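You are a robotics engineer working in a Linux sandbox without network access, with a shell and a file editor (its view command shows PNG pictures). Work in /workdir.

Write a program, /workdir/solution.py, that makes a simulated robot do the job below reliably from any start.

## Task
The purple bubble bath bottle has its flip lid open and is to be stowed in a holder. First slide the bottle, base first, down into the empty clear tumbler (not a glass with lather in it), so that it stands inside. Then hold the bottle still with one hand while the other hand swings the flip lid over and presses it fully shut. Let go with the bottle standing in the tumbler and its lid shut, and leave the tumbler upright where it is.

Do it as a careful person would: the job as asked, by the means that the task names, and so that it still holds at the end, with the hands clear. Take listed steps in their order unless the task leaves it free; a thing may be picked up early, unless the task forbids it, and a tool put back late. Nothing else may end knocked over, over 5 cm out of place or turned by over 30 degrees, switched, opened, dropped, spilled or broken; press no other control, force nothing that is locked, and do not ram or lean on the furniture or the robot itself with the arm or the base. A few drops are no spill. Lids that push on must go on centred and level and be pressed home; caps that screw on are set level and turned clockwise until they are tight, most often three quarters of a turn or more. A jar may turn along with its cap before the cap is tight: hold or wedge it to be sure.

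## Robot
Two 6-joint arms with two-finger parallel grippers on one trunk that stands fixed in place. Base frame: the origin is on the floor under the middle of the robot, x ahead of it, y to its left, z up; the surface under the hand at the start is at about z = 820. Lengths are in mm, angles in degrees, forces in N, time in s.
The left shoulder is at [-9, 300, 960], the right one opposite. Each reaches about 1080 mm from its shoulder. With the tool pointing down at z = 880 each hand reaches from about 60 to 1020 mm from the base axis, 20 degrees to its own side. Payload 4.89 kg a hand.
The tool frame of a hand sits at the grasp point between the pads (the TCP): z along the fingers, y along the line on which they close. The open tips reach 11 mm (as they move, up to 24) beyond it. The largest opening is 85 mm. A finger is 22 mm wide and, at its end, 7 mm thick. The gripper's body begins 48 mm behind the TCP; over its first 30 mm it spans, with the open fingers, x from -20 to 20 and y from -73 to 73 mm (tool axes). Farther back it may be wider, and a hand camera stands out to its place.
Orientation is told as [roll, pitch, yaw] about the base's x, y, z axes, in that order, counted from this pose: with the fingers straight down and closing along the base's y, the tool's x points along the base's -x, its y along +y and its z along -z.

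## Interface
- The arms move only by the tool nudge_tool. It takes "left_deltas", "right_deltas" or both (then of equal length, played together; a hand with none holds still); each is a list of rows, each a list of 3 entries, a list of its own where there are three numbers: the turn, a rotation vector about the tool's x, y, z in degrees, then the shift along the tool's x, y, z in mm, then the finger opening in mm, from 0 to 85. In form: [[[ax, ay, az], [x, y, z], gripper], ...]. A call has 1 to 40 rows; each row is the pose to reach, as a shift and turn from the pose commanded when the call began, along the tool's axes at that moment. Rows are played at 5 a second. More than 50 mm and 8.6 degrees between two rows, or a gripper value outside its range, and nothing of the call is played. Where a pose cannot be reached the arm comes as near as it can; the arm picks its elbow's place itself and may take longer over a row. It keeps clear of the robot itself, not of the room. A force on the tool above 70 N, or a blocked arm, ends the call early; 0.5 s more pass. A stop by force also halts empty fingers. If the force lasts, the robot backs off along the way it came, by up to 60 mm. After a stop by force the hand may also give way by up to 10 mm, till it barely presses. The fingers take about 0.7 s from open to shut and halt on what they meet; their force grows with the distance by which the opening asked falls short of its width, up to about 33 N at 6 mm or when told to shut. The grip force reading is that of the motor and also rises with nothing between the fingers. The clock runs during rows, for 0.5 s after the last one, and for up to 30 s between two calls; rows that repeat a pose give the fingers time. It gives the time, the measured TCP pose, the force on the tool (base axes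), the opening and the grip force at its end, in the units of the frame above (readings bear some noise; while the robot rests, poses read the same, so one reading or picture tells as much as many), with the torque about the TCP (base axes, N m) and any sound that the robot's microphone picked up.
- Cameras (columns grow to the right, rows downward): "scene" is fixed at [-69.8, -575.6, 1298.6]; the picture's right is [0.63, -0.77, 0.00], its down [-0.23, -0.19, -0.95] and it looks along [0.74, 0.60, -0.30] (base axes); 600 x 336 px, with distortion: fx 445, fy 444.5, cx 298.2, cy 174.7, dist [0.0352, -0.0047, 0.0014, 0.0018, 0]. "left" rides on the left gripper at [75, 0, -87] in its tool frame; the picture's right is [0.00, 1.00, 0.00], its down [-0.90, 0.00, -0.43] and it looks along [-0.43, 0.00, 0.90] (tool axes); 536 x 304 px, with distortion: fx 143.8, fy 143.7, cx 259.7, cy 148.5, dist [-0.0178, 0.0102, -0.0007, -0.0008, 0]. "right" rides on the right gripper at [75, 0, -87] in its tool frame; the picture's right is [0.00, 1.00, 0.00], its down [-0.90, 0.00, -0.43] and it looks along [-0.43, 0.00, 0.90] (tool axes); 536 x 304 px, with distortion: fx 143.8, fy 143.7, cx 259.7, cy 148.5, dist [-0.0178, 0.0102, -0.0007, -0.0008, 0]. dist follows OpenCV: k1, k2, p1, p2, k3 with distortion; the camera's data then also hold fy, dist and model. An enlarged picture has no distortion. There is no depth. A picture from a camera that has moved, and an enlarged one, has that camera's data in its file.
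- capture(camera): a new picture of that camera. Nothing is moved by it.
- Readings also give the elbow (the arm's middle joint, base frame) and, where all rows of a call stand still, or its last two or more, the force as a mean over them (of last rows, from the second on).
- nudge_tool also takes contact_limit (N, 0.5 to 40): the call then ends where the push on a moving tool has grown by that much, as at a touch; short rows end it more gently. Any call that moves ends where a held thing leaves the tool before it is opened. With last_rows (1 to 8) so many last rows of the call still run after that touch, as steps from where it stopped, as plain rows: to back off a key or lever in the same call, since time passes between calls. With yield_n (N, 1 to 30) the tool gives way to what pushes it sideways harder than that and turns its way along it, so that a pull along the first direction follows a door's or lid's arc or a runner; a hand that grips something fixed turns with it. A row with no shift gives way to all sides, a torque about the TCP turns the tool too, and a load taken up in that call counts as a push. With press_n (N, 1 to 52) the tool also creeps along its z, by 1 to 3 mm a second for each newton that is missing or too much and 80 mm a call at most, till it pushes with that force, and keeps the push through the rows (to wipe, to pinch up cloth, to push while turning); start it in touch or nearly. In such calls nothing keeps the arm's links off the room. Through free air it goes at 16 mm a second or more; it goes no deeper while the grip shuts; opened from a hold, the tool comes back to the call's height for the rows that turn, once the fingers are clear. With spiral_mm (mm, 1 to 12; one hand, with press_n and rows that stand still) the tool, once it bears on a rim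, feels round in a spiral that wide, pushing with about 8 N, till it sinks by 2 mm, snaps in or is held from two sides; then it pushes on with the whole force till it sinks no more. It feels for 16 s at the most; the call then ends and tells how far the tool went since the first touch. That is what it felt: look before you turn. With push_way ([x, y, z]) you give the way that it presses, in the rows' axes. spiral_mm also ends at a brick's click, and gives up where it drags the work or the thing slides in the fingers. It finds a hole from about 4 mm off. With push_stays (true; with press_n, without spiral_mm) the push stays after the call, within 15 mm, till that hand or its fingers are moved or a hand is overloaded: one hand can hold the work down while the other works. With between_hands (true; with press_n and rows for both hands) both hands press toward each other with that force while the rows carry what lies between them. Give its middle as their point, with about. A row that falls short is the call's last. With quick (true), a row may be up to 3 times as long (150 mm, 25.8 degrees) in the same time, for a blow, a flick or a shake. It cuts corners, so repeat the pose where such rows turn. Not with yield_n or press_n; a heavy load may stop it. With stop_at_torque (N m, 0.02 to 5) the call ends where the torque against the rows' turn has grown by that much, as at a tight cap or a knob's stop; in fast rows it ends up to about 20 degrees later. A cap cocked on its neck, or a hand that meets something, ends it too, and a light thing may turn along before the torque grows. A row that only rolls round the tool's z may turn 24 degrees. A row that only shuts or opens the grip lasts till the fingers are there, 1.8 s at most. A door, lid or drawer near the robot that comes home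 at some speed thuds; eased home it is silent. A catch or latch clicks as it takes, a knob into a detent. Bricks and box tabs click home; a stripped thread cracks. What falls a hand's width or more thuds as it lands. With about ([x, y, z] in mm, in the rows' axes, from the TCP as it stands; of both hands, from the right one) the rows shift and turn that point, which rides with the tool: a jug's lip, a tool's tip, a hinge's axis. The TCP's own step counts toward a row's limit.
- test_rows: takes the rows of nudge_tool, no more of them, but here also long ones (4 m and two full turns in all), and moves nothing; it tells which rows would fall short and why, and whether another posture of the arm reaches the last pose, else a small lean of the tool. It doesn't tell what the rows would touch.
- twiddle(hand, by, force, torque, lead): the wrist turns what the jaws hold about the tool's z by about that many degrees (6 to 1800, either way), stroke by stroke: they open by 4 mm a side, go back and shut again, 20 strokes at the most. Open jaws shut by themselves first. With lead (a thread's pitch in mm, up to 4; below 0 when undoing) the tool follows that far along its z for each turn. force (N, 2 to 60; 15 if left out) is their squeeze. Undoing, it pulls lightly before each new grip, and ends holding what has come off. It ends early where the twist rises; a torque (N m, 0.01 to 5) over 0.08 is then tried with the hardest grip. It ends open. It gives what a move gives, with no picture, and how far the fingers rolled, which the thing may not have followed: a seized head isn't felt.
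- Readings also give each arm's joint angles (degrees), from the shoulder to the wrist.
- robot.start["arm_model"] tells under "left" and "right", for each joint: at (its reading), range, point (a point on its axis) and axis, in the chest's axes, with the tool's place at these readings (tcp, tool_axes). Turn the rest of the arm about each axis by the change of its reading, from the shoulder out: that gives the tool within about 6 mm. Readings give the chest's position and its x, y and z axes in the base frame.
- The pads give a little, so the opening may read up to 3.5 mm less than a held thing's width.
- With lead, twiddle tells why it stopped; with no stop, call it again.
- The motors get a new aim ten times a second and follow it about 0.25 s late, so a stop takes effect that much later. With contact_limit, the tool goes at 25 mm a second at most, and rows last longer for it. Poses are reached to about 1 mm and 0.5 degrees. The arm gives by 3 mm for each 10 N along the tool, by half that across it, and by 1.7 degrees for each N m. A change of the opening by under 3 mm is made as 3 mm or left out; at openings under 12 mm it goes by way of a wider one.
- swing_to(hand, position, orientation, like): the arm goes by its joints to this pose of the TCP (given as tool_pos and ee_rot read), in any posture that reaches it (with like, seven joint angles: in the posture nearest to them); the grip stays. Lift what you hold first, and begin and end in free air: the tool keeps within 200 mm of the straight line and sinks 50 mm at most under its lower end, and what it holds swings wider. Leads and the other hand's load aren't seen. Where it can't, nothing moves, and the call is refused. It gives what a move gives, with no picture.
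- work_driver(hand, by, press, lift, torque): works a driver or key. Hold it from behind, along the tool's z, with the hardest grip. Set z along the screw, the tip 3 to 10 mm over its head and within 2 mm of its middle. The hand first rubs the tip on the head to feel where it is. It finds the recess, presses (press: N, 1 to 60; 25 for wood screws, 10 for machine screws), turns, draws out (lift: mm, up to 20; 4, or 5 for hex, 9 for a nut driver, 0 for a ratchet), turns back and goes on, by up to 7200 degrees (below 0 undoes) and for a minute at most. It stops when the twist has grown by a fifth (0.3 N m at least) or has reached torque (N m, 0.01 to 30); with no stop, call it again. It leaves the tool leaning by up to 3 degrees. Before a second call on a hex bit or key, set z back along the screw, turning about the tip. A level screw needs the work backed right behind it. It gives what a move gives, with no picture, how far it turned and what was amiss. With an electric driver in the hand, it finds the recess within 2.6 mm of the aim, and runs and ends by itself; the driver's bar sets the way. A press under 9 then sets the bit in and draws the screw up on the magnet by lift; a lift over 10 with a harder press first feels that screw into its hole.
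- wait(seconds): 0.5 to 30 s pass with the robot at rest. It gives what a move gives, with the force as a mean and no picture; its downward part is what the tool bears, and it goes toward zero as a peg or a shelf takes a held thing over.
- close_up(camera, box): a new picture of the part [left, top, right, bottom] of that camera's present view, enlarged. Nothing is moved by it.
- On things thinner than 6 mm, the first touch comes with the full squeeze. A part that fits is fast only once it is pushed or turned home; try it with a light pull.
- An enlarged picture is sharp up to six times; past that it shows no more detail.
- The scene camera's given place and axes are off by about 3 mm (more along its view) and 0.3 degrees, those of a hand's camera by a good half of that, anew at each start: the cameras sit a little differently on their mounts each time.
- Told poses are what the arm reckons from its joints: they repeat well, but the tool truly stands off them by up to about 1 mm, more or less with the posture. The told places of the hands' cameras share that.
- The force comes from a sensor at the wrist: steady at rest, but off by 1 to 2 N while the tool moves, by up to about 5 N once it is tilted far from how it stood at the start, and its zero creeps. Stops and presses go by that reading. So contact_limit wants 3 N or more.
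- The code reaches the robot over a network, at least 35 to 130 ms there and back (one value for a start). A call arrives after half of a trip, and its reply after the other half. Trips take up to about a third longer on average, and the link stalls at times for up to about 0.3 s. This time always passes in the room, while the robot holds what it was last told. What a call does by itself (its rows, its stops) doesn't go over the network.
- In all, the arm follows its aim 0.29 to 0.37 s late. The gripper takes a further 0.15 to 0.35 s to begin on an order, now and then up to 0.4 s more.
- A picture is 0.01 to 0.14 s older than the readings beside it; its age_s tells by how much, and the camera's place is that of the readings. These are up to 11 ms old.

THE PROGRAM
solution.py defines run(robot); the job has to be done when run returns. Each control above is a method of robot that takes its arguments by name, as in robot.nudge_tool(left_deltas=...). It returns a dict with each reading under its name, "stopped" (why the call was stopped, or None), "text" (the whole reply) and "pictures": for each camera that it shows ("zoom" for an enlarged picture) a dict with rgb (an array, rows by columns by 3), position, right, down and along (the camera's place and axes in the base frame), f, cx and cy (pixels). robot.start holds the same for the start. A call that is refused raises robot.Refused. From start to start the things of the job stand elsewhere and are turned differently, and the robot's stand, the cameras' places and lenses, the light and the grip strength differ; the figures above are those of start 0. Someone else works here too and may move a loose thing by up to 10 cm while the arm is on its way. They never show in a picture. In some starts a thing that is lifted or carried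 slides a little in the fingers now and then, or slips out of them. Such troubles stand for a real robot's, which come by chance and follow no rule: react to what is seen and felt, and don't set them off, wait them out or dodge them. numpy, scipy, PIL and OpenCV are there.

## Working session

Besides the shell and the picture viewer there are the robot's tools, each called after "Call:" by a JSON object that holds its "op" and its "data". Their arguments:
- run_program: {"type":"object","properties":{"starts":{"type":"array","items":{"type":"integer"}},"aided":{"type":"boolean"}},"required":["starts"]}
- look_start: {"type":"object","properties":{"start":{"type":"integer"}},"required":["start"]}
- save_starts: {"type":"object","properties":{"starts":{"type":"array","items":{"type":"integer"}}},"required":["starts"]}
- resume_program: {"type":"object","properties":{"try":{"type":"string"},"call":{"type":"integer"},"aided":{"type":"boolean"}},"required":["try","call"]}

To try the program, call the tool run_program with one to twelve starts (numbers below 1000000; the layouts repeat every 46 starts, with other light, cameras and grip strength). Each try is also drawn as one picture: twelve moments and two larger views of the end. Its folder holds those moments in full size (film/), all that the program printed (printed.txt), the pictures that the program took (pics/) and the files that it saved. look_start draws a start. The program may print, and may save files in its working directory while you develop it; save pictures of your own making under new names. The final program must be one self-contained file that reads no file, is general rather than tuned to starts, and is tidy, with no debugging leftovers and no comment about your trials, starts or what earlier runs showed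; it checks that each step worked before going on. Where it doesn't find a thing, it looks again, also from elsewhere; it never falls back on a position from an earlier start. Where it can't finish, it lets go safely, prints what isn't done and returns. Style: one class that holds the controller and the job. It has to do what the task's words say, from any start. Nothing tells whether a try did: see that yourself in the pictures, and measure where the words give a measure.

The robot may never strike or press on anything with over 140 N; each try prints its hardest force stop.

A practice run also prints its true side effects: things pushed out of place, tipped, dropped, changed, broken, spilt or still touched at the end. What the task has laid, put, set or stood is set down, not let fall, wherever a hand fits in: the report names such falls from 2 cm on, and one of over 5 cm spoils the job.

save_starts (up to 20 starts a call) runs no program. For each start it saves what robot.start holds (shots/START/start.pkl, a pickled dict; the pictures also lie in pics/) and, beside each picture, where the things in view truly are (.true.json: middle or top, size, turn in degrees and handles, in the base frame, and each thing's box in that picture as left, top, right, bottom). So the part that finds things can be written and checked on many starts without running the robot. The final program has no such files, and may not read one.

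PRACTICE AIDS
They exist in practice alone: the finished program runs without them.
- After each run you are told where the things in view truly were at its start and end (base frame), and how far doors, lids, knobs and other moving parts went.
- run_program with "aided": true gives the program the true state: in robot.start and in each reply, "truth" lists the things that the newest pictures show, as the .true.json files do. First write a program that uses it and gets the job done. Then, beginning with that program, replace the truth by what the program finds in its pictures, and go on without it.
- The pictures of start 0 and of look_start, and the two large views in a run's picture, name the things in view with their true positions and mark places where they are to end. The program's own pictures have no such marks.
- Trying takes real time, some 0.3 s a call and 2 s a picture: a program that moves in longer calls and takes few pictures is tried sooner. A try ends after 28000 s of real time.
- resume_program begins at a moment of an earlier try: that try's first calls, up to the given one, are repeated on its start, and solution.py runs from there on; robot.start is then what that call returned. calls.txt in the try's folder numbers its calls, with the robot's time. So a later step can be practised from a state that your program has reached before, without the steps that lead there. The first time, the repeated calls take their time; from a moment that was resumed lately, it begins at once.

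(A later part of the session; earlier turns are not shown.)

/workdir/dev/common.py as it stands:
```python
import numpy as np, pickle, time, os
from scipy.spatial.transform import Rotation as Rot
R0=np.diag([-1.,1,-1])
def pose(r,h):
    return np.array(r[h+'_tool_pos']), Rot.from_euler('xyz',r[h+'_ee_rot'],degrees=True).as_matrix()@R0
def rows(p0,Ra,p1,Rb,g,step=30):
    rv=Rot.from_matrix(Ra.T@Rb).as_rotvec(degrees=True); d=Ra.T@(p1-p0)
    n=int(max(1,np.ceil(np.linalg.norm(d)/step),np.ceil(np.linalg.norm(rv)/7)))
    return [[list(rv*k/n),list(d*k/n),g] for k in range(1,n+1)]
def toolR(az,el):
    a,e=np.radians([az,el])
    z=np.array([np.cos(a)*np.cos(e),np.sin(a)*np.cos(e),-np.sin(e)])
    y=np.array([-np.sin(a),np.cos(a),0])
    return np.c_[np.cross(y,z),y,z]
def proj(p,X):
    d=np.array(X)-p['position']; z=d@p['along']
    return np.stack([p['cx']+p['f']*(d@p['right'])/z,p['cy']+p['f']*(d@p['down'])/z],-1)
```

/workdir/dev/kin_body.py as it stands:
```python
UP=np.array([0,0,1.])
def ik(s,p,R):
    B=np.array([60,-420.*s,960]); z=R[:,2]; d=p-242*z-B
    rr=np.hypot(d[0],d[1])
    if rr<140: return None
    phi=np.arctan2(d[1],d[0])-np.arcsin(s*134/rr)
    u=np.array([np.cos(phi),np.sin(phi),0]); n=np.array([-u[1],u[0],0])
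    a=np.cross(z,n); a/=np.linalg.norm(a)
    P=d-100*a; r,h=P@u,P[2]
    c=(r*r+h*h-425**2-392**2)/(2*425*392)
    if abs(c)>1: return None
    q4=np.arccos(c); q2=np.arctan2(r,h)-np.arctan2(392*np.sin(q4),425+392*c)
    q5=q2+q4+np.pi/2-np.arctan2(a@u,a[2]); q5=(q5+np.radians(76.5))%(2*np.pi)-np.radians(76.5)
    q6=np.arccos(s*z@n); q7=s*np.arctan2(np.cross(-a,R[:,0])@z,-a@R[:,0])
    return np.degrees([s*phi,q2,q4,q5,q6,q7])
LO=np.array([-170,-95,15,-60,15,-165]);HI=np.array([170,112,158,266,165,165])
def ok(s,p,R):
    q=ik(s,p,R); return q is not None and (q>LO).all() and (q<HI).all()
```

View /workdir/view/a.png

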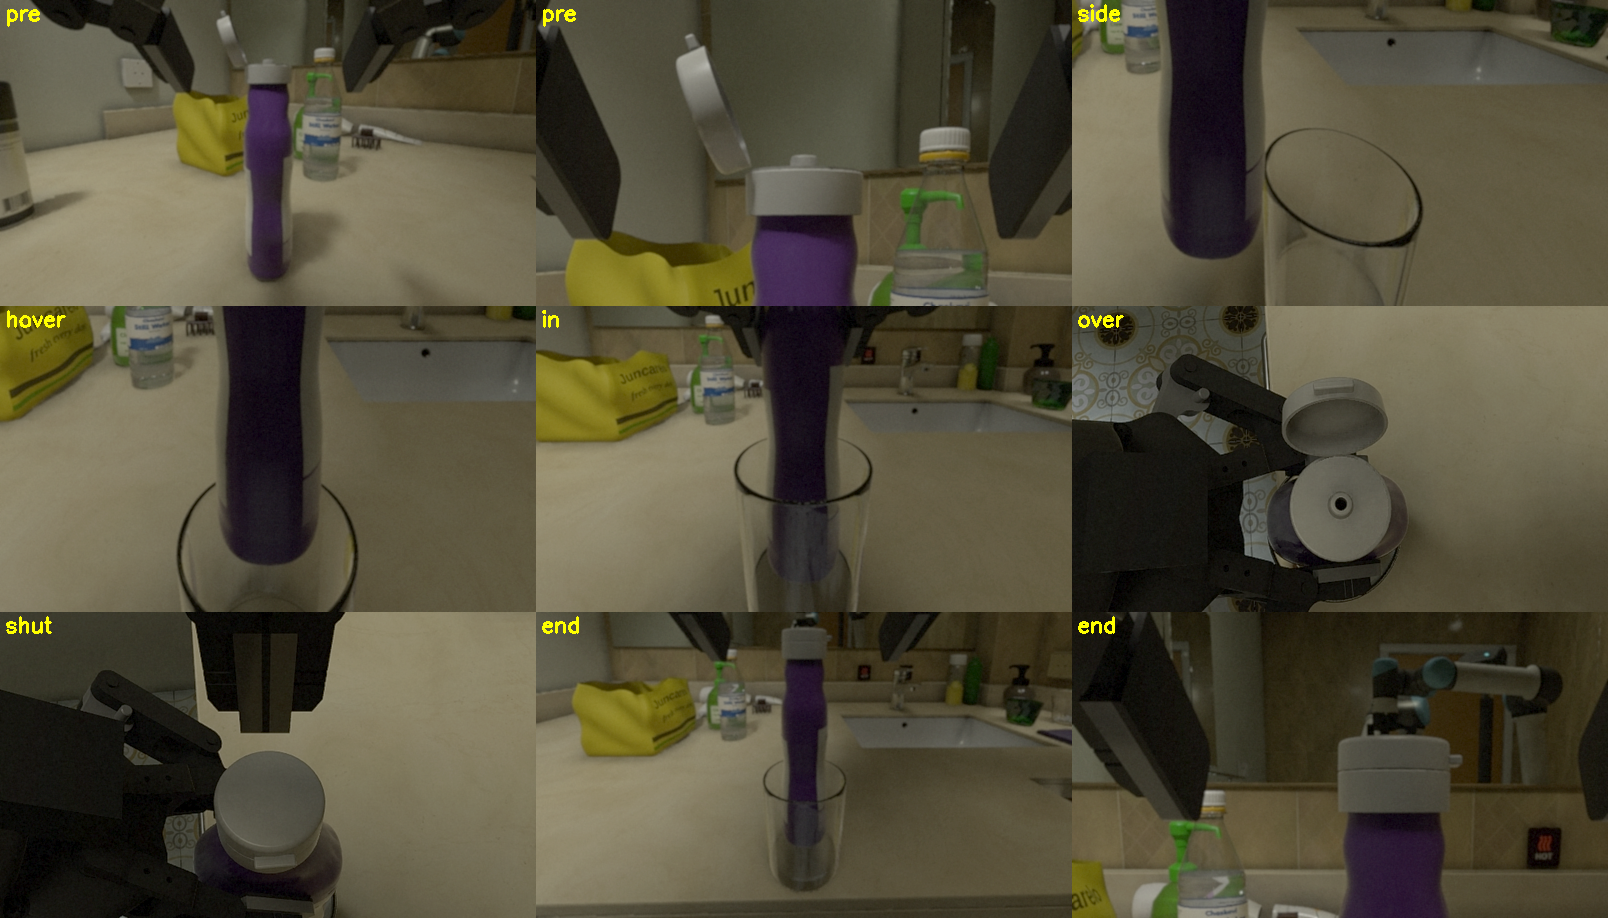

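View /workdir/runs/007_start29/film.png

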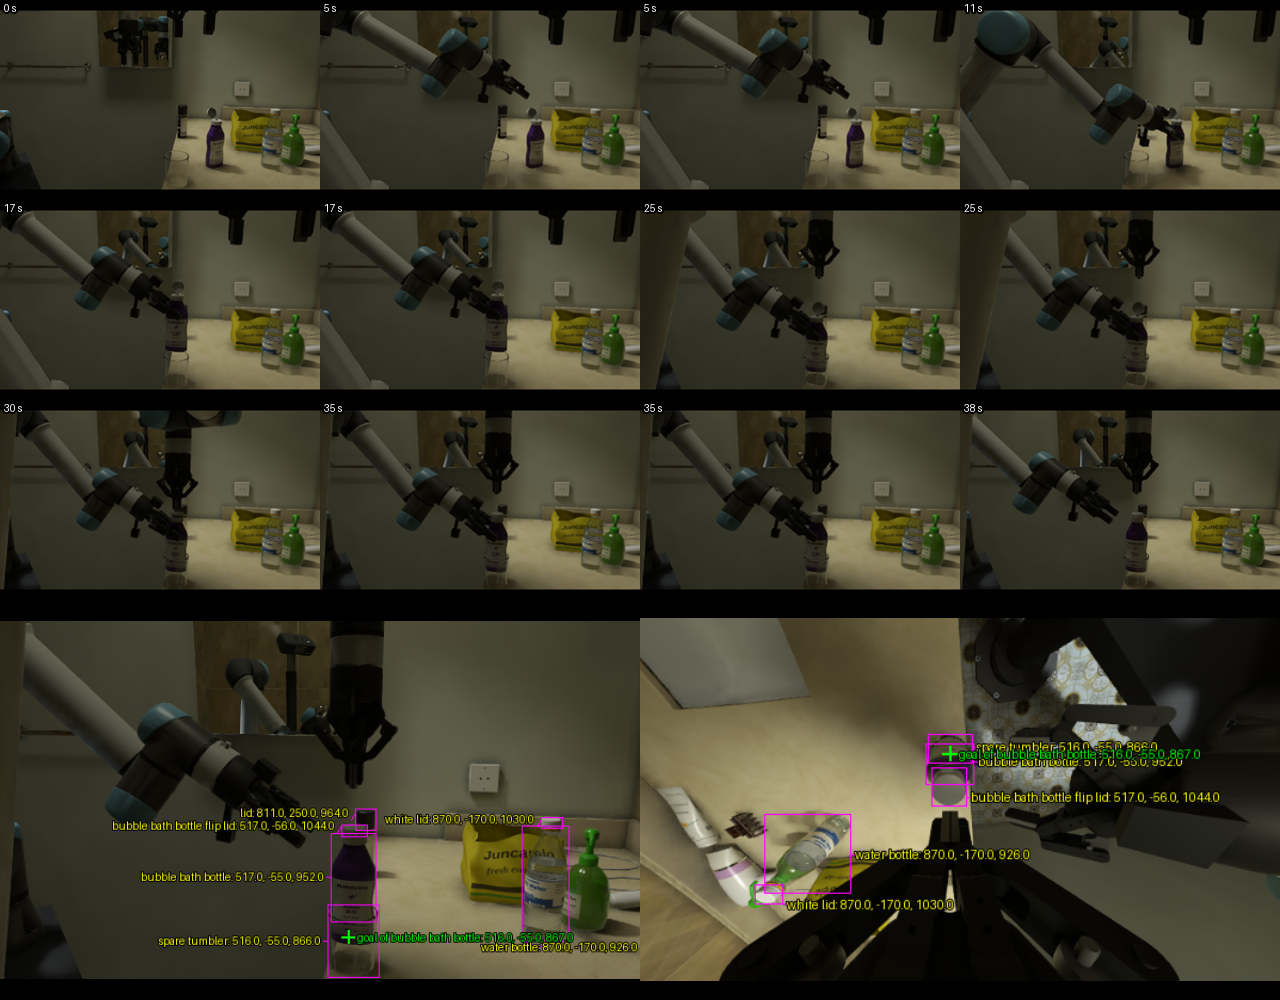

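```bash
cd /workdir; cat runs/007_start29/calls.txt | sed -n 18,30p; cat dev/common.py > solution.py; cat >> solution.py <<'E'
def run(robot):
    h='left'; r=robot.start
    def info(tag,r):
        T={t['name']:t for t in robot.capture(camera=h)['truth']}; b=T['bubble bath bottle']; t=T['spare tumbler']
        print(tag,r[h+'_tool_pos'],'F',r[h+'_force'],r[h+'_moment'],r[h+'_finger_gap'],bool(r['stopped']),'| B',b['centre'],b['yaw'],b['tilt'],'T',t['centre'],t['yaw'],t['tilt'])
    r=robot.wait(seconds=0.5); info('start',r)
    for k in range(10):
        p,R=pose(r,h)
        r=robot.nudge_tool(left_deltas=[[[0,0,0],list(R.T@np.array([0,0,-1.5])),0]]*2); info('down',r)
        if r[h+'_force'][2]>25: break
    for k in range(12):
        p,R=pose(r,h); ax=R.T@np.array([0,0,1.])
        r=robot.nudge_tool(left_deltas=[[list(ax*a),[0,0,0],0] for a in (2,4,4)],about=[0,0,5]); info('twist',r)
E
```

```text
18 15.7 s close_up
19 16.9 s nudge_tool
20 17.0 s capture
21 17.1 s close_up
22 20.8 s nudge_tool
23 20.8 s capture
24 20.9 s close_up
25 24.7 s nudge_tool
26 24.8 s capture
27 24.9 s close_up
28 26.7 s nudge_tool
29 26.8 s capture
30 29.9 s nudge_tool
```

Call:
{"op": "look_start", "data": {"start": 29}}

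```text
t: 0.0
left_tool_pos: [512.0, 229.0, 1196.1]
left_ee_rot: [0.0, -0.1, 0.0]
left_force: [0.0, 0.0, 0.0]
left_moment: [0.0, 0.0, 0.0]
left_finger_gap: 85.2
left_finger_force: 0.0
left_joint angles: [7.1, -2.2, 0.0, 84.4, 82.2, 90.0, 7.1]
left_elbow: [42.8, 415.0, 1385.0]
right_tool_pos: [428.7, -204.1, 1274.3]
right_ee_rot: [0.2, 0.1, 0.0]
right_force: [0.0, 0.0, 0.0]
right_moment: [0.0, 0.0, 0.0]
right_finger_gap: 85.2
right_finger_force: 0.0
right_joint angles: [11.9, -8.5, 0.0, 78.2, 69.7, 89.7, 11.9]
right_elbow: [-3.0, -426.1, 1380.0]
chest position: [-0.1, -0.1, 960.0]
chest axes: [[1.0, 0.0002, 0.0], [-0.0002, 1.0, 0.0], [0.0, 0.0, 1.0]]
pictures: runs/008_start29/pics/000_scene.png, runs/008_start29/pics/000_right.png, runs/008_start29/pics/000_left.png
```

View /workdir/runs/008_start29/pics/000_scene.png

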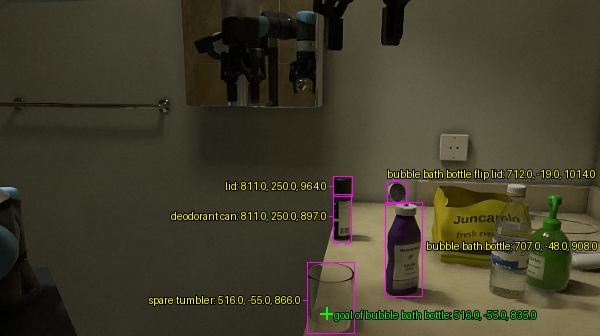

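Call:
{"op": "resume_program", "data": {"try": "007_start29", "call": 22, "aided": true}}

```text
start 29: the program ran to its end; ended at 50 s after 46 calls; force stops 0; side effects: shower gel is still touched; picture: runs/009_start29/film.png
truly, at the start (base frame, mm): bubble bath bottle middle [707.0, -48.0, 908.0], turned -10.0 degrees; spare tumbler middle [516.0, -55.0, 866.0], turned 110.0 degrees; bubble bath bottle flip lid middle [712.0, -19.0, 1014.0], turned to 110.0 degrees (shut 0.0, open 150.0); lid middle [811.0, 250.0, 964.0], turned -135.0 degrees; deodorant can middle [811.0, 250.0, 897.0], turned -135.0 degrees
truly, at the end (base frame, mm): bubble bath bottle middle [517.0, -55.0, 945.0], turned 1.0 degrees; spare tumbler middle [516.0, -54.0, 866.0], turned 156.0 degrees; bubble bath bottle flip lid middle [517.0, -25.0, 1051.0], turned to 110.2 degrees (shut 0.0, open 150.0); white lid middle [870.0, -170.0, 1030.0], turned -105.0 degrees; water bottle middle [870.0, -170.0, 926.0], turned -105.0 degrees; top right drawer middle [743.0, -78.0, 664.0], slid to 0.0 (shut 0.0, open 380.0); lid middle [811.0, 250.0, 964.0], turned -135.0 degrees; deodorant can middle [811.0, 250.0, 897.0], turned -135.0 degrees
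truly, parts that move: bubble bath bottle flip lid turns from 0 (shut) to 150 (open) degrees: 110 at the start, 110 to 110.2 on the way, 110.2 at the end; dish soap pump slides from 0 (shut) to 15 (open) mm: -0 at the start, -0 to -0 on the way, -0 at the end; top right drawer slides from 0 (shut) to 380 (open) mm: 0 at the start, 0 to 0 on the way, 0 at the end; brown hair clip wing turns from 0 (shut) to 50 (open) degrees: -0 at the start, -0 to -0 on the way, -0 at the end
.0, 866.0] 110.0 0
down [513.5, -51.1, 985.5] F [-4.4, 2.3, 16.0] [-0.02, -0.19, 0.06] 41.2 False | B [516.0, -55.0, 950.0] -46.0 0 T [516.0, -55.0, 866.0] 110.0 0
down [513.1, -51.1, 984.8] F [-3.3, 1.6, 17.7] [-0.05, -0.21, 0.02] 41.2 False | B [516.0, -55.0, 950.0] -46.0 0 T [516.0, -55.0, 866.0] 110.0 0
down [513.2, -51.2, 984.3] F [-4.0, 2.1, 19.6] [-0.03, -0.19, 0.03] 41.2 False | B [516.0, -55.0, 949.0] -46.0 0 T [516.0, -55.0, 866.0] 110.0 0
down [513.6, -50.7, 984.0] F [-3.7, 0.2, 21.1] [-0.21, -0.14, 0.01] 41.2 False | B [516.0, -55.0, 949.0] -46.0 0 T [516.0, -55.0, 866.0] 111.0 0
down [513.3, -50.8, 983.6] F [-3.4, 0.6, 23.0] [-0.18, -0.25, 0.0] 41.2 False | B [516.0, -55.0, 948.0] -46.0 0 T [516.0, -55.0, 866.0] 111.0 0
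twist [513.6, -51.1, 982.9] F [-4.3, 1.5, 20.9] [-0.22, -0.26, -0.25] 41.2 False | B [517.0, -55.0, 948.0] -43.0 0 T [516.0, -55.0, 866.0] 114.0 0
twist [513.5, -51.0, 982.5] F [-2.3, -0.2, 19.7] [-0.21, -0.31, -0.22] 41.2 False | B [517.0, -55.0, 947.0] -39.0 0 T [516.0, -55.0, 866.0] 117.0 0
twist [513.1, -51.5, 982.0] F [-3.8, 0.0, 18.2] [-0.2, -0.28, -0.18] 41.2 False | B [517.0, -55.0, 947.0] -35.0 0 T [516.0, -55.0, 866.0] 121.0 0
twist [512.6, -52.1, 981.6] F [-2.3, -0.5, 18.4] [-0.24, -0.29, -0.25] 41.2 False | B [516.0, -55.0, 947.0] -31.0 0 T [516.0, -55.0, 866.0] 125.0 0
twist [512.5, -52.6, 981.4] F [-3.2, 0.0, 15.6] [-0.22, -0.26, -0.26] 41.2 False | B [517.0, -55.0, 946.0] -27.0 0 T [516.0, -55.0, 866.0] 129.0 0
twist [512.8, -52.7, 981.2] F [-2.2, 0.0, 16.9] [-0.07, -0.38, -0.19] 41.2 False | B [517.0, -55.0, 946.0] -23.0 0 T [516.0, -55.0, 866.0] 133.0 0
twist [512.7, -52.8, 980.9] F [-3.3, -0.1, 16.1] [-0.1, -0.5, -0.19] 41.2 False | B [517.0, -55.0, 946.0] -19.0 0 T [516.0, -55.0, 866.0] 137.0 0
twist [512.5, -52.9, 980.7] F [-3.6, -0.5, 16.5] [0.0, -0.4, -0.13] 41.2 False | B [517.0, -54.0, 946.0] -15.0 0 T [516.0, -54.0, 866.0] 141.0 0
twist [512.5, -53.6, 980.7] F [-2.7, -1.6, 14.1] [0.04, -0.36, -0.06] 41.2 False | B [517.0, -55.0, 946.0] -11.0 0 T [516.0, -54.0, 866.0] 145.0 0
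twist [512.2, -53.6, 980.5] F [-2.1, -0.7, 14.7] [-0.04, -0.35, -0.16] 41.2 False | B [517.0, -54.0, 945.0] -7.0 0 T [516.0, -54.0, 866.0] 148.0 0
twist [512.1, -54.1, 980.4] F [-2.2, -1.4, 14.7] [0.1, -0.34, -0.08] 41.2 False | B [517.0, -54.0, 945.0] -3.0 1 T [516.0, -54.0, 866.0] 152.0 0
twist [512.4, -54.6, 980.0] F [-2.3, -1.9, 14.6] [0.02, -0.49, -0.1] 41.2 False | B [517.0, -55.0, 945.0] 1.0 1 T [516.0, -54.0, 866.0] 156.0 0
```

```bash
cd /workdir; cat > dev/rect.py <<'E'
import sys; sys.path.insert(0,'/workdir/dev')
from common import *
import cv2
def rectify(z,C,w,h0,h1,S,gamma=0.6):
    d=(C-z['position'])*[1,1,0]; d/=np.linalg.norm(d); ax=np.array([d[1],-d[0],0])
    a,b=np.meshgrid(np.arange(-w*S,w*S)/S,np.arange(h1*S,h0*S,-1)/S)
    X=C+a[...,None]*ax+b[...,None]*np.array([0,0,1.])
    uv=proj(z,X).astype(np.float32)
    im=cv2.remap((255*(z['rgb'][:,:,::-1]/255.)**gamma).astype(np.uint8),uv[...,0],uv[...,1],cv2.INTER_CUBIC)
    for t in range(-40,41,5):
        for s in range(0,h1,10): cv2.circle(im,(int((t+w)*S),int((h1-s)*S)),1,(0,255,255) if t%10 else (0,0,255),-1)
    for s in range(0,h1,20): cv2.putText(im,str(s),(0,int((h1-s)*S)+4),0,0.4,(0,255,0))
    return im
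E
cat dev/common.py dev/kin_body.py > solution.py; cat >> solution.py <<'E'
def run(robot):
    h='right'; r=robot.start; out=[]
    T={t['name']:t for t in r['truth']}
    B=np.array(T['bubble bath bottle']['centre'])-[0,0,88];G=np.array(T['spare tumbler']['centre'])-[0,0,46]; yaw=T['bubble bath bottle']['yaw']
    def go(h,p1,R1):
        nonlocal r
        p,R=pose(r,h); r=robot.nudge_tool(**{h+'_deltas':rows(p,R,p1,R1,85)})
    def shot(h,X,half,tag):
        pc=robot.capture(camera=h)['pictures'][h]
        u,v=proj(pc,X); u=np.clip(u,half,536-half); v=np.clip(v,half,304-half)
        out.append((tag,robot.close_up(camera=h,box=[int(u-half),int(v-half),int(u+half),int(v+half)])['pictures']['zoom']))
    def camat(h,X,az,dist,z,el=25.5):
        R=toolR(az,el); c=X-dist*np.array([np.cos(np.radians(az)),np.sin(np.radians(az)),0])+[0,0,z]
        return c-R@np.array([75,0,-87.]),R
    p,R=camat(h,G,20,260,50); go(h,p+[0,0,200],R); go(h,p,R); shot(h,G+[0,0,46],35,'T')
    go(h,p+[0,0,250],R)
    p,R=camat(h,B,yaw+90,330,90); go(h,p+[0,0,200],R); go(h,p,R); shot(h,B+[0,0,110],55,'front'); shot(h,B+[0,0,45],26,'frontlo'); shot(h,B+[0,0,150],26,'fronthi')
    go(h,p+[0,0,250],R); go(h,np.array([380,-400,1250.]),toolR(0,90))
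    h='left'
    p,R=camat(h,B,yaw,330,90); go(h,p+[0,0,200],R); go(h,p,R); shot(h,B+[0,0,110],55,'side'); shot(h,B+[0,0,45],26,'sidelo'); shot(h,B+[0,0,150],26,'sidehi')
    pickle.dump((out,B,G,yaw),open('out.pkl','wb'))
E
```

```text
(no output)
```

Call:
{"op": "run_program", "data": {"starts": [20], "aided": true}}

```text
start 20: the program ran to its end; ended at 23 s after 23 calls; force stops 0; side effects: none; picture: runs/010_start20/film.png
truly, at the start (base frame, mm): bubble bath bottle middle [829.0, -16.0, 908.0], turned -70.0 degrees; spare tumbler middle [483.0, -242.0, 866.0], turned 74.0 degrees; bubble bath bottle flip lid middle [858.0, -6.0, 1014.0], turned to 110.0 degrees (shut 0.0, open 150.0); white lid middle [870.0, -170.0, 1030.0], turned -105.0 degrees; water bottle middle [870.0, -170.0, 926.0], turned -105.0 degrees; lid middle [771.0, 93.0, 964.0], turned -135.0 degrees
truly, at the end (base frame, mm): bubble bath bottle middle [829.0, -16.0, 908.0], turned -70.0 degrees; spare tumbler middle [485.0, -241.0, 866.0], turned 74.0 degrees; bubble bath bottle flip lid middle [858.0, -6.0, 1014.0], turned to 110.0 degrees (shut 0.0, open 150.0); lid middle [771.0, 93.0, 964.0], turned -135.0 degrees; deodorant can middle [771.0, 93.0, 897.0], turned -135.0 degrees; paper bag middle [1003.0, -18.0, 881.0]; water bottle middle [870.0, -170.0, 926.0], turned -105.0 degrees; top right drawer middle [743.0, -78.0, 664.0], slid to 0.0 (shut 0.0, open 380.0); white lid middle [870.0, -170.0, 1030.0], turned -105.0 degrees; dish soap pump middle [970.0, -194.0, 991.0], slid to -0.0 (shut 0.0, open 15.0); dish soap bottle middle [976.0, -191.0, 889.0], turned -115.0 degrees
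truly, parts that move: bubble bath bottle flip lid turns from 0 (shut) to 150 (open) degrees: 110 at the start, 110 to 110 on the way, 110 at the end; dish soap pump slides from 0 (shut) to 15 (open) mm: -0 at the start, -0 to -0 on the way, -0 at the end; top right drawer slides from 0 (shut) to 380 (open) mm: 0 at the start, 0 to 0 on the way, 0 at the end; top left drawer slides from 0 (shut) to 380 (open) mm: 0 at the start, 0 to 0 on the way, 0 at the end
```

```bash
cd /workdir; python3 - <<'E'
import sys; sys.path.insert(0,'dev')
from rect import *
o,B,G,yaw=pickle.load(open('runs/010_start20/out.pkl','rb')); o=dict(o)
a=rectify(o['T'],G,50,-10,100,8)
b=rectify(o['front'],B,50,-10,210,4); c=rectify(o['side'],B,50,-10,210,4)
cv2.imwrite('view/a.png',np.hstack([a,b,c]))
E
```

```text
(no output)
```

View /workdir/view/a.png

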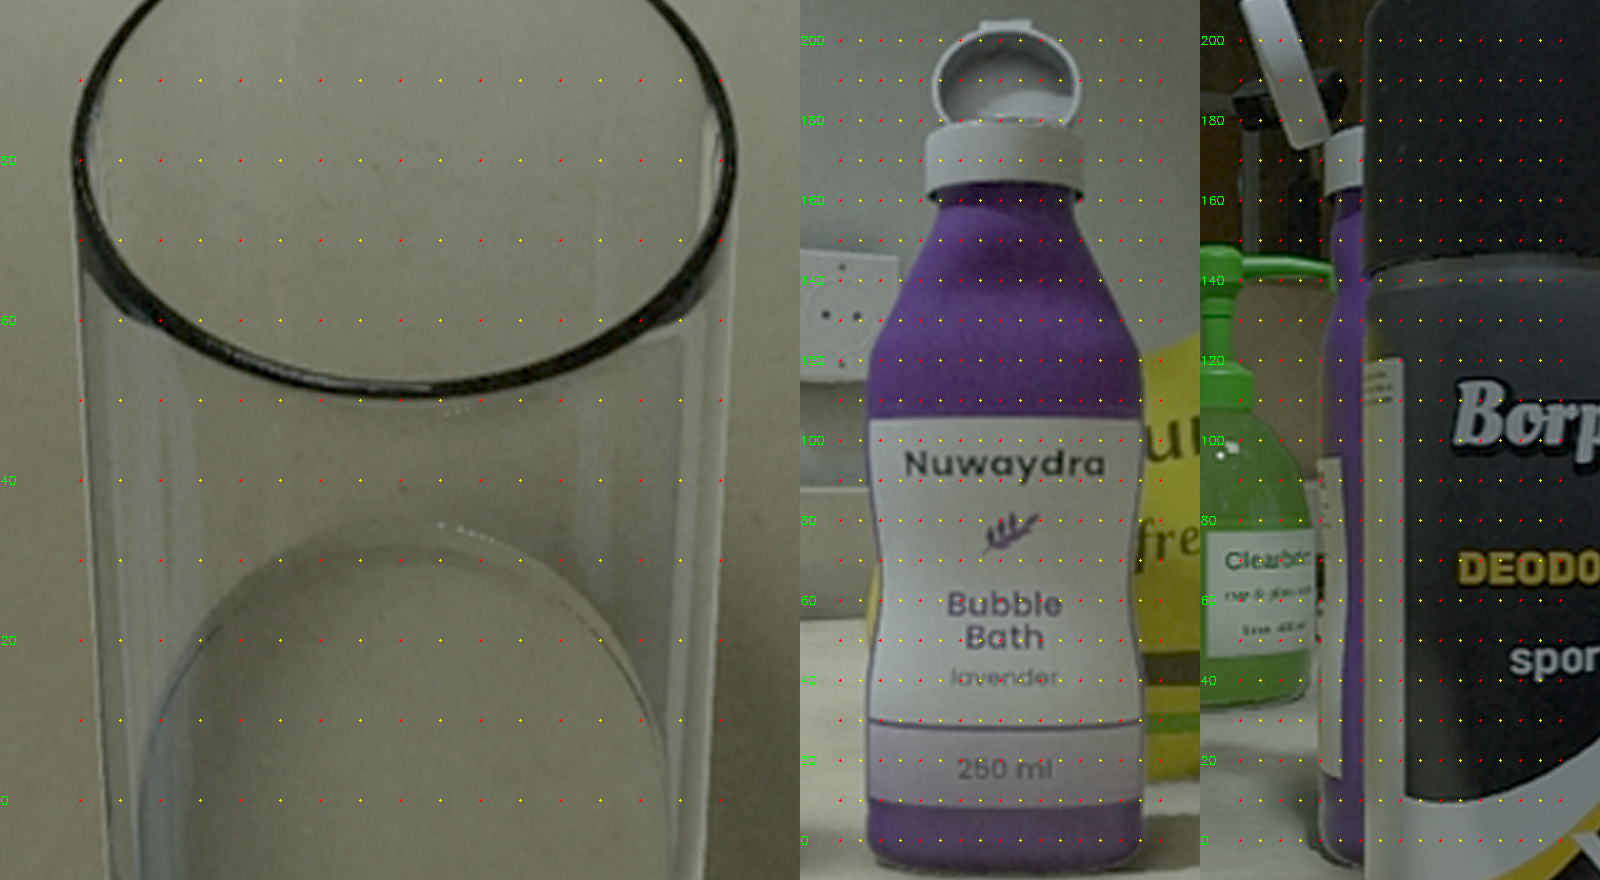

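```bash
cd /workdir; python3 - <<'E'
import sys; sys.path.insert(0,'dev')
from rect import *
o=pickle.load(open('runs/004_start0/out.pkl','rb')); z=o[1]
from scipy.optimize import least_squares
S=3; im=cv2.resize((255*np.clip((z['rgb'][:,:,::-1]/255.)*2.0,0,1)).astype(np.uint8),None,fx=S,fy=S,interpolation=cv2.INTER_CUBIC)
g=cv2.GaussianBlur(z['rgb'].astype(np.float32).mean(2),(0,0),1.0)
from scipy.ndimage import map_coordinates
from scipy.optimize import minimize
t=np.linspace(0,2*np.pi,200,endpoint=False)
def ring(c,r,h): return proj(z,np.c_[c[0]+r*np.cos(t),c[1]+r*np.sin(t),0*t+820+h])
f=lambda x:map_coordinates(g,ring(x[:2],x[2],91.5)[:,::-1].T,order=1).mean()
best=min((minimize(f,[508+a,-206+b,39],method='Nelder-Mead',options=dict(initial_simplex=np.array([508+a,-206+b,39])+np.r_[np.zeros((1,3)),np.eye(3)])) for a in(-4,0,4) for b in(-4,0,4)),key=lambda r:r.fun); print(best.x)
c=best.x[:2]; im0=im.copy()
for r,h,col in((best.x[2],91.5,(0,255,0)),(34,0,(0,0,255)),(36,0,(255,0,0)),(33,12,(0,255,255))):
    for u,v in ring(c,r,h)[::2]: cv2.circle(im,(int((u+.5)*S),int((v+.5)*S)),1,col,-1)
cv2.imwrite('view/a.png',np.hstack([im0[60:900,600:1220],im[60:900,600:1220]]))
E
```

```text
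[298.10018798 -19.80038612  87.38627242]
```

View /workdir/view/a.png

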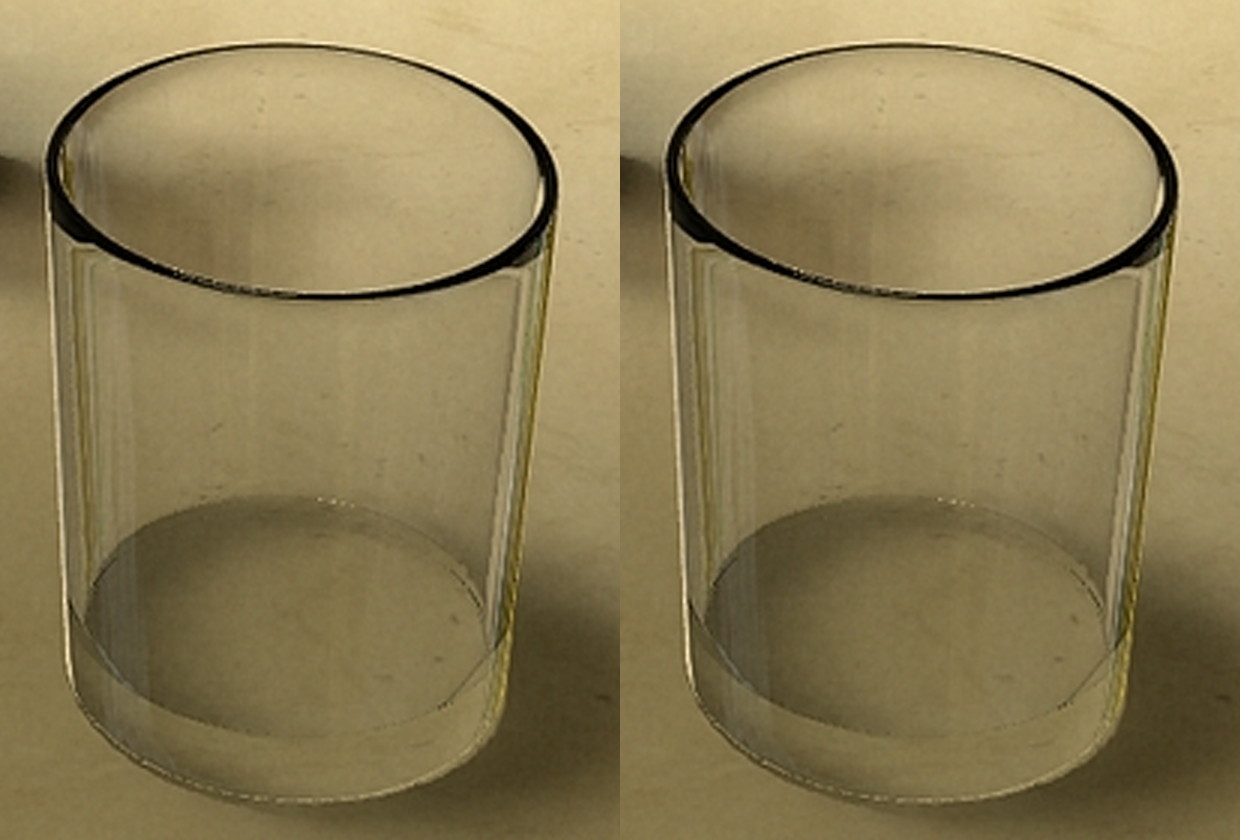

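```bash
cd /workdir; cat dev/common.py > solution.py; cat >> solution.py <<'E'
def run(robot):
    h='left'; r=robot.start
    def info(tag,r):
        T={t['name']:t for t in robot.capture(camera=h)['truth']}; b=T['bubble bath bottle']; t=T['spare tumbler']
        print(tag,r['t'],r[h+'_tool_pos'],'F',r[h+'_force'],r[h+'_finger_gap'],bool(r['stopped']),'| B',b['centre'],b['yaw'],b['tilt'],'T',t['centre'],t['yaw'])
    r=robot.wait(seconds=0.5); info('start',r)
    for F in (10,20,30,30,40,50):
        p,R=pose(r,h)
        r=robot.nudge_tool(left_deltas=[[[0,0,0],[0,0,0],0]]*15,press_n=F,push_way=list(R.T@[0,0,-1.])); info('press %d'%F,r)
    p,R=pose(r,h)
    r=robot.nudge_tool(left_deltas=[[[0,0,0],[0,0,0],85]]); info('open',r)
    r=robot.wait(seconds=10); info('later',r)
E
```

```text
(no output)
```

Call:
{"op": "resume_program", "data": {"try": "007_start29", "call": 22, "aided": true}}

```text
start 29: the program ran to its end; ended at 57 s after 18 calls; force stops 0; side effects: spare glass is still touched; shower gel is still touched; picture: runs/011_start29/film.png
truly, at the start (base frame, mm): bubble bath bottle middle [707.0, -48.0, 908.0], turned -10.0 degrees; spare tumbler middle [516.0, -55.0, 866.0], turned 110.0 degrees; bubble bath bottle flip lid middle [712.0, -19.0, 1014.0], turned to 110.0 degrees (shut 0.0, open 150.0); lid middle [811.0, 250.0, 964.0], turned -135.0 degrees; deodorant can middle [811.0, 250.0, 897.0], turned -135.0 degrees
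truly, at the end (base frame, mm): bubble bath bottle middle [517.0, -44.0, 944.0], turned -49.0 degrees; spare tumbler middle [513.0, -51.0, 866.0], turned 112.0 degrees; bubble bath bottle flip lid middle [544.0, -15.0, 1047.0], turned to 110.8 degrees (shut 0.0, open 150.0); water bottle middle [870.0, -170.0, 926.0], turned -105.0 degrees; white lid middle [870.0, -170.0, 1030.0], turned -105.0 degrees; deodorant can middle [811.0, 250.0, 897.0], turned -135.0 degrees; lid middle [811.0, 250.0, 964.0], turned -135.0 degrees
truly, parts that move: bubble bath bottle flip lid turns from 0 (shut) to 150 (open) degrees: 110 at the start, 110 to 110.8 on the way, 110.8 at the end
start 21.8 [514.0, -51.6, 987.1] F [-3.0, 1.3, -4.2] 41.2 False | B [517.0, -55.0, 952.0] -46.0 0 T [516.0, -55.0, 867.0] 110.0
press 10 25.6 [513.1, -50.9, 985.8] F [-3.0, 1.5, 7.5] 41.2 False | B [516.0, -55.0, 951.0] -46.0 0 T [516.0, -55.0, 866.0] 110.0
press 20 29.3 [513.1, -50.8, 984.4] F [-3.3, 1.4, 16.5] 41.2 False | B [516.0, -55.0, 949.0] -46.0 0 T [516.0, -55.0, 866.0] 110.0
press 30 33.0 [513.2, -50.4, 982.4] F [-3.8, 1.3, 27.1] 41.2 False | B [516.0, -54.0, 947.0] -46.0 0 T [516.0, -55.0, 866.0] 111.0
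press 30 36.7 [513.1, -50.7, 980.9] F [-3.2, 2.0, 27.3] 41.2 False | B [516.0, -55.0, 946.0] -47.0 0 T [516.0, -55.0, 866.0] 111.0
press 40 40.5 [513.5, -50.2, 965.2] F [-3.2, 1.0, 32.0] 40.9 False | B [516.0, -54.0, 944.0] -47.0 1 T [516.0, -55.0, 866.0] 111.0
press 50 44.2 [512.3, -49.9, 922.6] F [-3.4, -2.0, 38.1] 38.8 False | B [516.0, -54.0, 943.0] -47.0 1 T [516.0, -55.0, 866.0] 112.0
open 46.2 [513.2, -50.0, 922.6] F [-1.5, 1.2, 2.5] 87.7 False | B [513.0, -50.0, 944.0] -47.0 1 T [513.0, -51.0, 866.0] 112.0
later 56.8 [513.0, -49.7, 922.7] F [-2.1, 2.1, 2.3] 87.1 False | B [517.0, -44.0, 944.0] -49.0 5 T [513.0, -51.0, 866.0] 112.0
```

```bash
cd /workdir; cat dev/common.py > solution.py; cat >> solution.py <<'E'
def run(robot):
    h='left'; r=robot.start
    def info(tag,r):
        T={t['name']:t for t in robot.capture(camera=h)['truth']}; b=T['bubble bath bottle']; t=T['spare tumbler']
        print(tag,r['t'],r[h+'_tool_pos'],'F',r[h+'_force'],r[h+'_moment'],r[h+'_finger_gap'],bool(r['stopped']),'| B',b['centre'],b['yaw'],b['tilt'],'T',t['centre'],t['yaw'],t['tilt'])
    r=robot.wait(seconds=0.5); info('start',r)
    p,R=pose(r,h); up=R.T@[0,0,1.]; y=np.array([0,1.,0]); w=np.cross(y,up)
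    r=robot.nudge_tool(left_deltas=[[[0,0,0],[0,0,0],0]]*15,press_n=20,push_way=list(-up)); info('press',r)
    for name,ax,A in (('wide',w,3),('wide',w,3),('narrow',y,1.5),('narrow',y,1.5)):
        r=robot.nudge_tool(left_deltas=[[list(ax*A*np.sin(k*np.pi/4)),[0,0,0],0] for k in range(1,33)],press_n=20,push_way=list(-up),about=list(np.array([0,0,5.])-105*up)); info('rock about '+name,r)
    r=robot.nudge_tool(left_deltas=[[[0,0,0],[0,0,0],85]]); info('open',r)
    r=robot.wait(seconds=20); info('later',r)
E
```

```text
(no output)
```

Call:
{"op": "resume_program", "data": {"try": "007_start29", "call": 22, "aided": true}}

```text
start 29: the program ran to its end; ended at 77 s after 16 calls; force stops 0; side effects: none; picture: runs/012_start29/film.png
truly, at the start (base frame, mm): bubble bath bottle middle [707.0, -48.0, 908.0], turned -10.0 degrees; spare tumbler middle [516.0, -55.0, 866.0], turned 110.0 degrees; bubble bath bottle flip lid middle [712.0, -19.0, 1014.0], turned to 110.0 degrees (shut 0.0, open 150.0); lid middle [811.0, 250.0, 964.0], turned -135.0 degrees; deodorant can middle [811.0, 250.0, 897.0], turned -135.0 degrees
truly, at the end (base frame, mm): bubble bath bottle middle [516.0, -55.0, 943.0], turned -47.0 degrees; spare tumbler middle [515.0, -55.0, 866.0], turned 114.0 degrees; bubble bath bottle flip lid middle [540.0, -35.0, 1049.0], turned to 110.3 degrees (shut 0.0, open 150.0); white lid middle [870.0, -170.0, 1030.0], turned -105.0 degrees; water bottle middle [870.0, -170.0, 926.0], turned -105.0 degrees; lid middle [811.0, 250.0, 964.0], turned -135.0 degrees; deodorant can middle [811.0, 250.0, 897.0], turned -135.0 degrees
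truly, parts that move: bubble bath bottle flip lid turns from 0 (shut) to 150 (open) degrees: 110 at the start, 110 to 110.3 on the way, 110.3 at the end
start 21.8 [514.0, -51.6, 987.1] F [-3.0, 1.3, -4.2] [-0.03, -0.22, 0.07] 41.2 False | B [517.0, -55.0, 952.0] -46.0 0 T [516.0, -55.0, 867.0] 110.0 0
press 25.6 [512.9, -50.8, 984.6] F [-3.3, 1.4, 17.6] [-0.02, -0.16, 0.01] 41.2 False | B [516.0, -55.0, 949.0] -46.0 0 T [516.0, -55.0, 866.0] 110.0 0
rock about wide 32.7 [514.6, -50.8, 980.8] F [-3.5, 0.2, 16.3] [-0.23, -0.34, -0.05] 41.2 False | B [517.0, -55.0, 946.0] -47.0 1 T [516.0, -55.0, 866.0] 111.0 0
rock about wide 39.8 [514.5, -50.7, 978.7] F [-2.1, 0.8, 17.4] [-0.28, -0.18, -0.12] 41.2 False | B [517.0, -55.0, 944.0] -47.0 1 T [516.0, -55.0, 866.0] 112.0 0
rock about narrow 47.0 [513.8, -51.0, 977.3] F [-0.5, -0.3, 15.5] [-0.27, -0.41, -0.04] 41.2 False | B [516.0, -55.0, 944.0] -47.0 1 T [515.0, -55.0, 866.0] 113.0 0
rock about narrow 54.1 [513.8, -51.2, 975.9] F [-0.5, -0.1, 14.6] [-0.23, -0.36, -0.04] 41.2 False | B [516.0, -55.0, 943.0] -47.0 1 T [515.0, -55.0, 866.0] 114.0 0
open 56.0 [514.0, -51.4, 976.2] F [-2.4, 1.7, 0.7] [-0.12, -0.22, -0.01] 85.2 False | B [516.0, -55.0, 943.0] -47.0 1 T [515.0, -55.0, 866.0] 114.0 0
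later 76.7 [514.0, -51.4, 976.2] F [-2.5, 1.6, 1.0] [-0.08, -0.2, 0.0] 85.2 False | B [516.0, -55.0, 943.0] -47.0 1 T [515.0, -55.0, 866.0] 114.0 0
```

```bash
cd /workdir
cat dev/common.py dev/kin_body.py > solution.py; cat >> solution.py <<'E'
def run(robot):
    r=robot.start; views=[dict(r['pictures'][c],cam=c) for c in r['pictures']]; TR={}
    def upd(r):
        for t in r.get('truth',[]): TR[t['name']]=t
    upd(r)
    for x,y,z,el in ((400,230,1250,85),(400,330,1250,75),(500,330,1250,65),(500,200,1250,70),(600,170,1230,65),(600,290,1230,60)):
        kw={}
        for h,s in(('left',1),('right',-1)):
            p,R=pose(r,h); kw[h]=(p,R,np.array([x,s*y,z]),toolR(0,el))
        n=max(len(rows(*a,85,step=45)) for a in kw.values()); d={}
        for h,a in kw.items():
            l=rows(*a,85)[-1]; d[h+'_deltas']=[[list(np.array(l[0])*k/n),list(np.array(l[1])*k/n),85] for k in range(1,n+1)]
        r=robot.nudge_tool(**d)
        if r['stopped']: print(r['stopped'])
        for h in kw:
            c=robot.capture(camera=h); upd(c); views.append(dict(c['pictures'][h],cam=h,tool=pose(r,h)))
    c=robot.capture(camera='scene'); upd(c); views.append(dict(c['pictures']['scene'],cam='scene'))
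    pickle.dump((views,TR),open('out.pkl','wb'))
E
```

```text
(no output)
```

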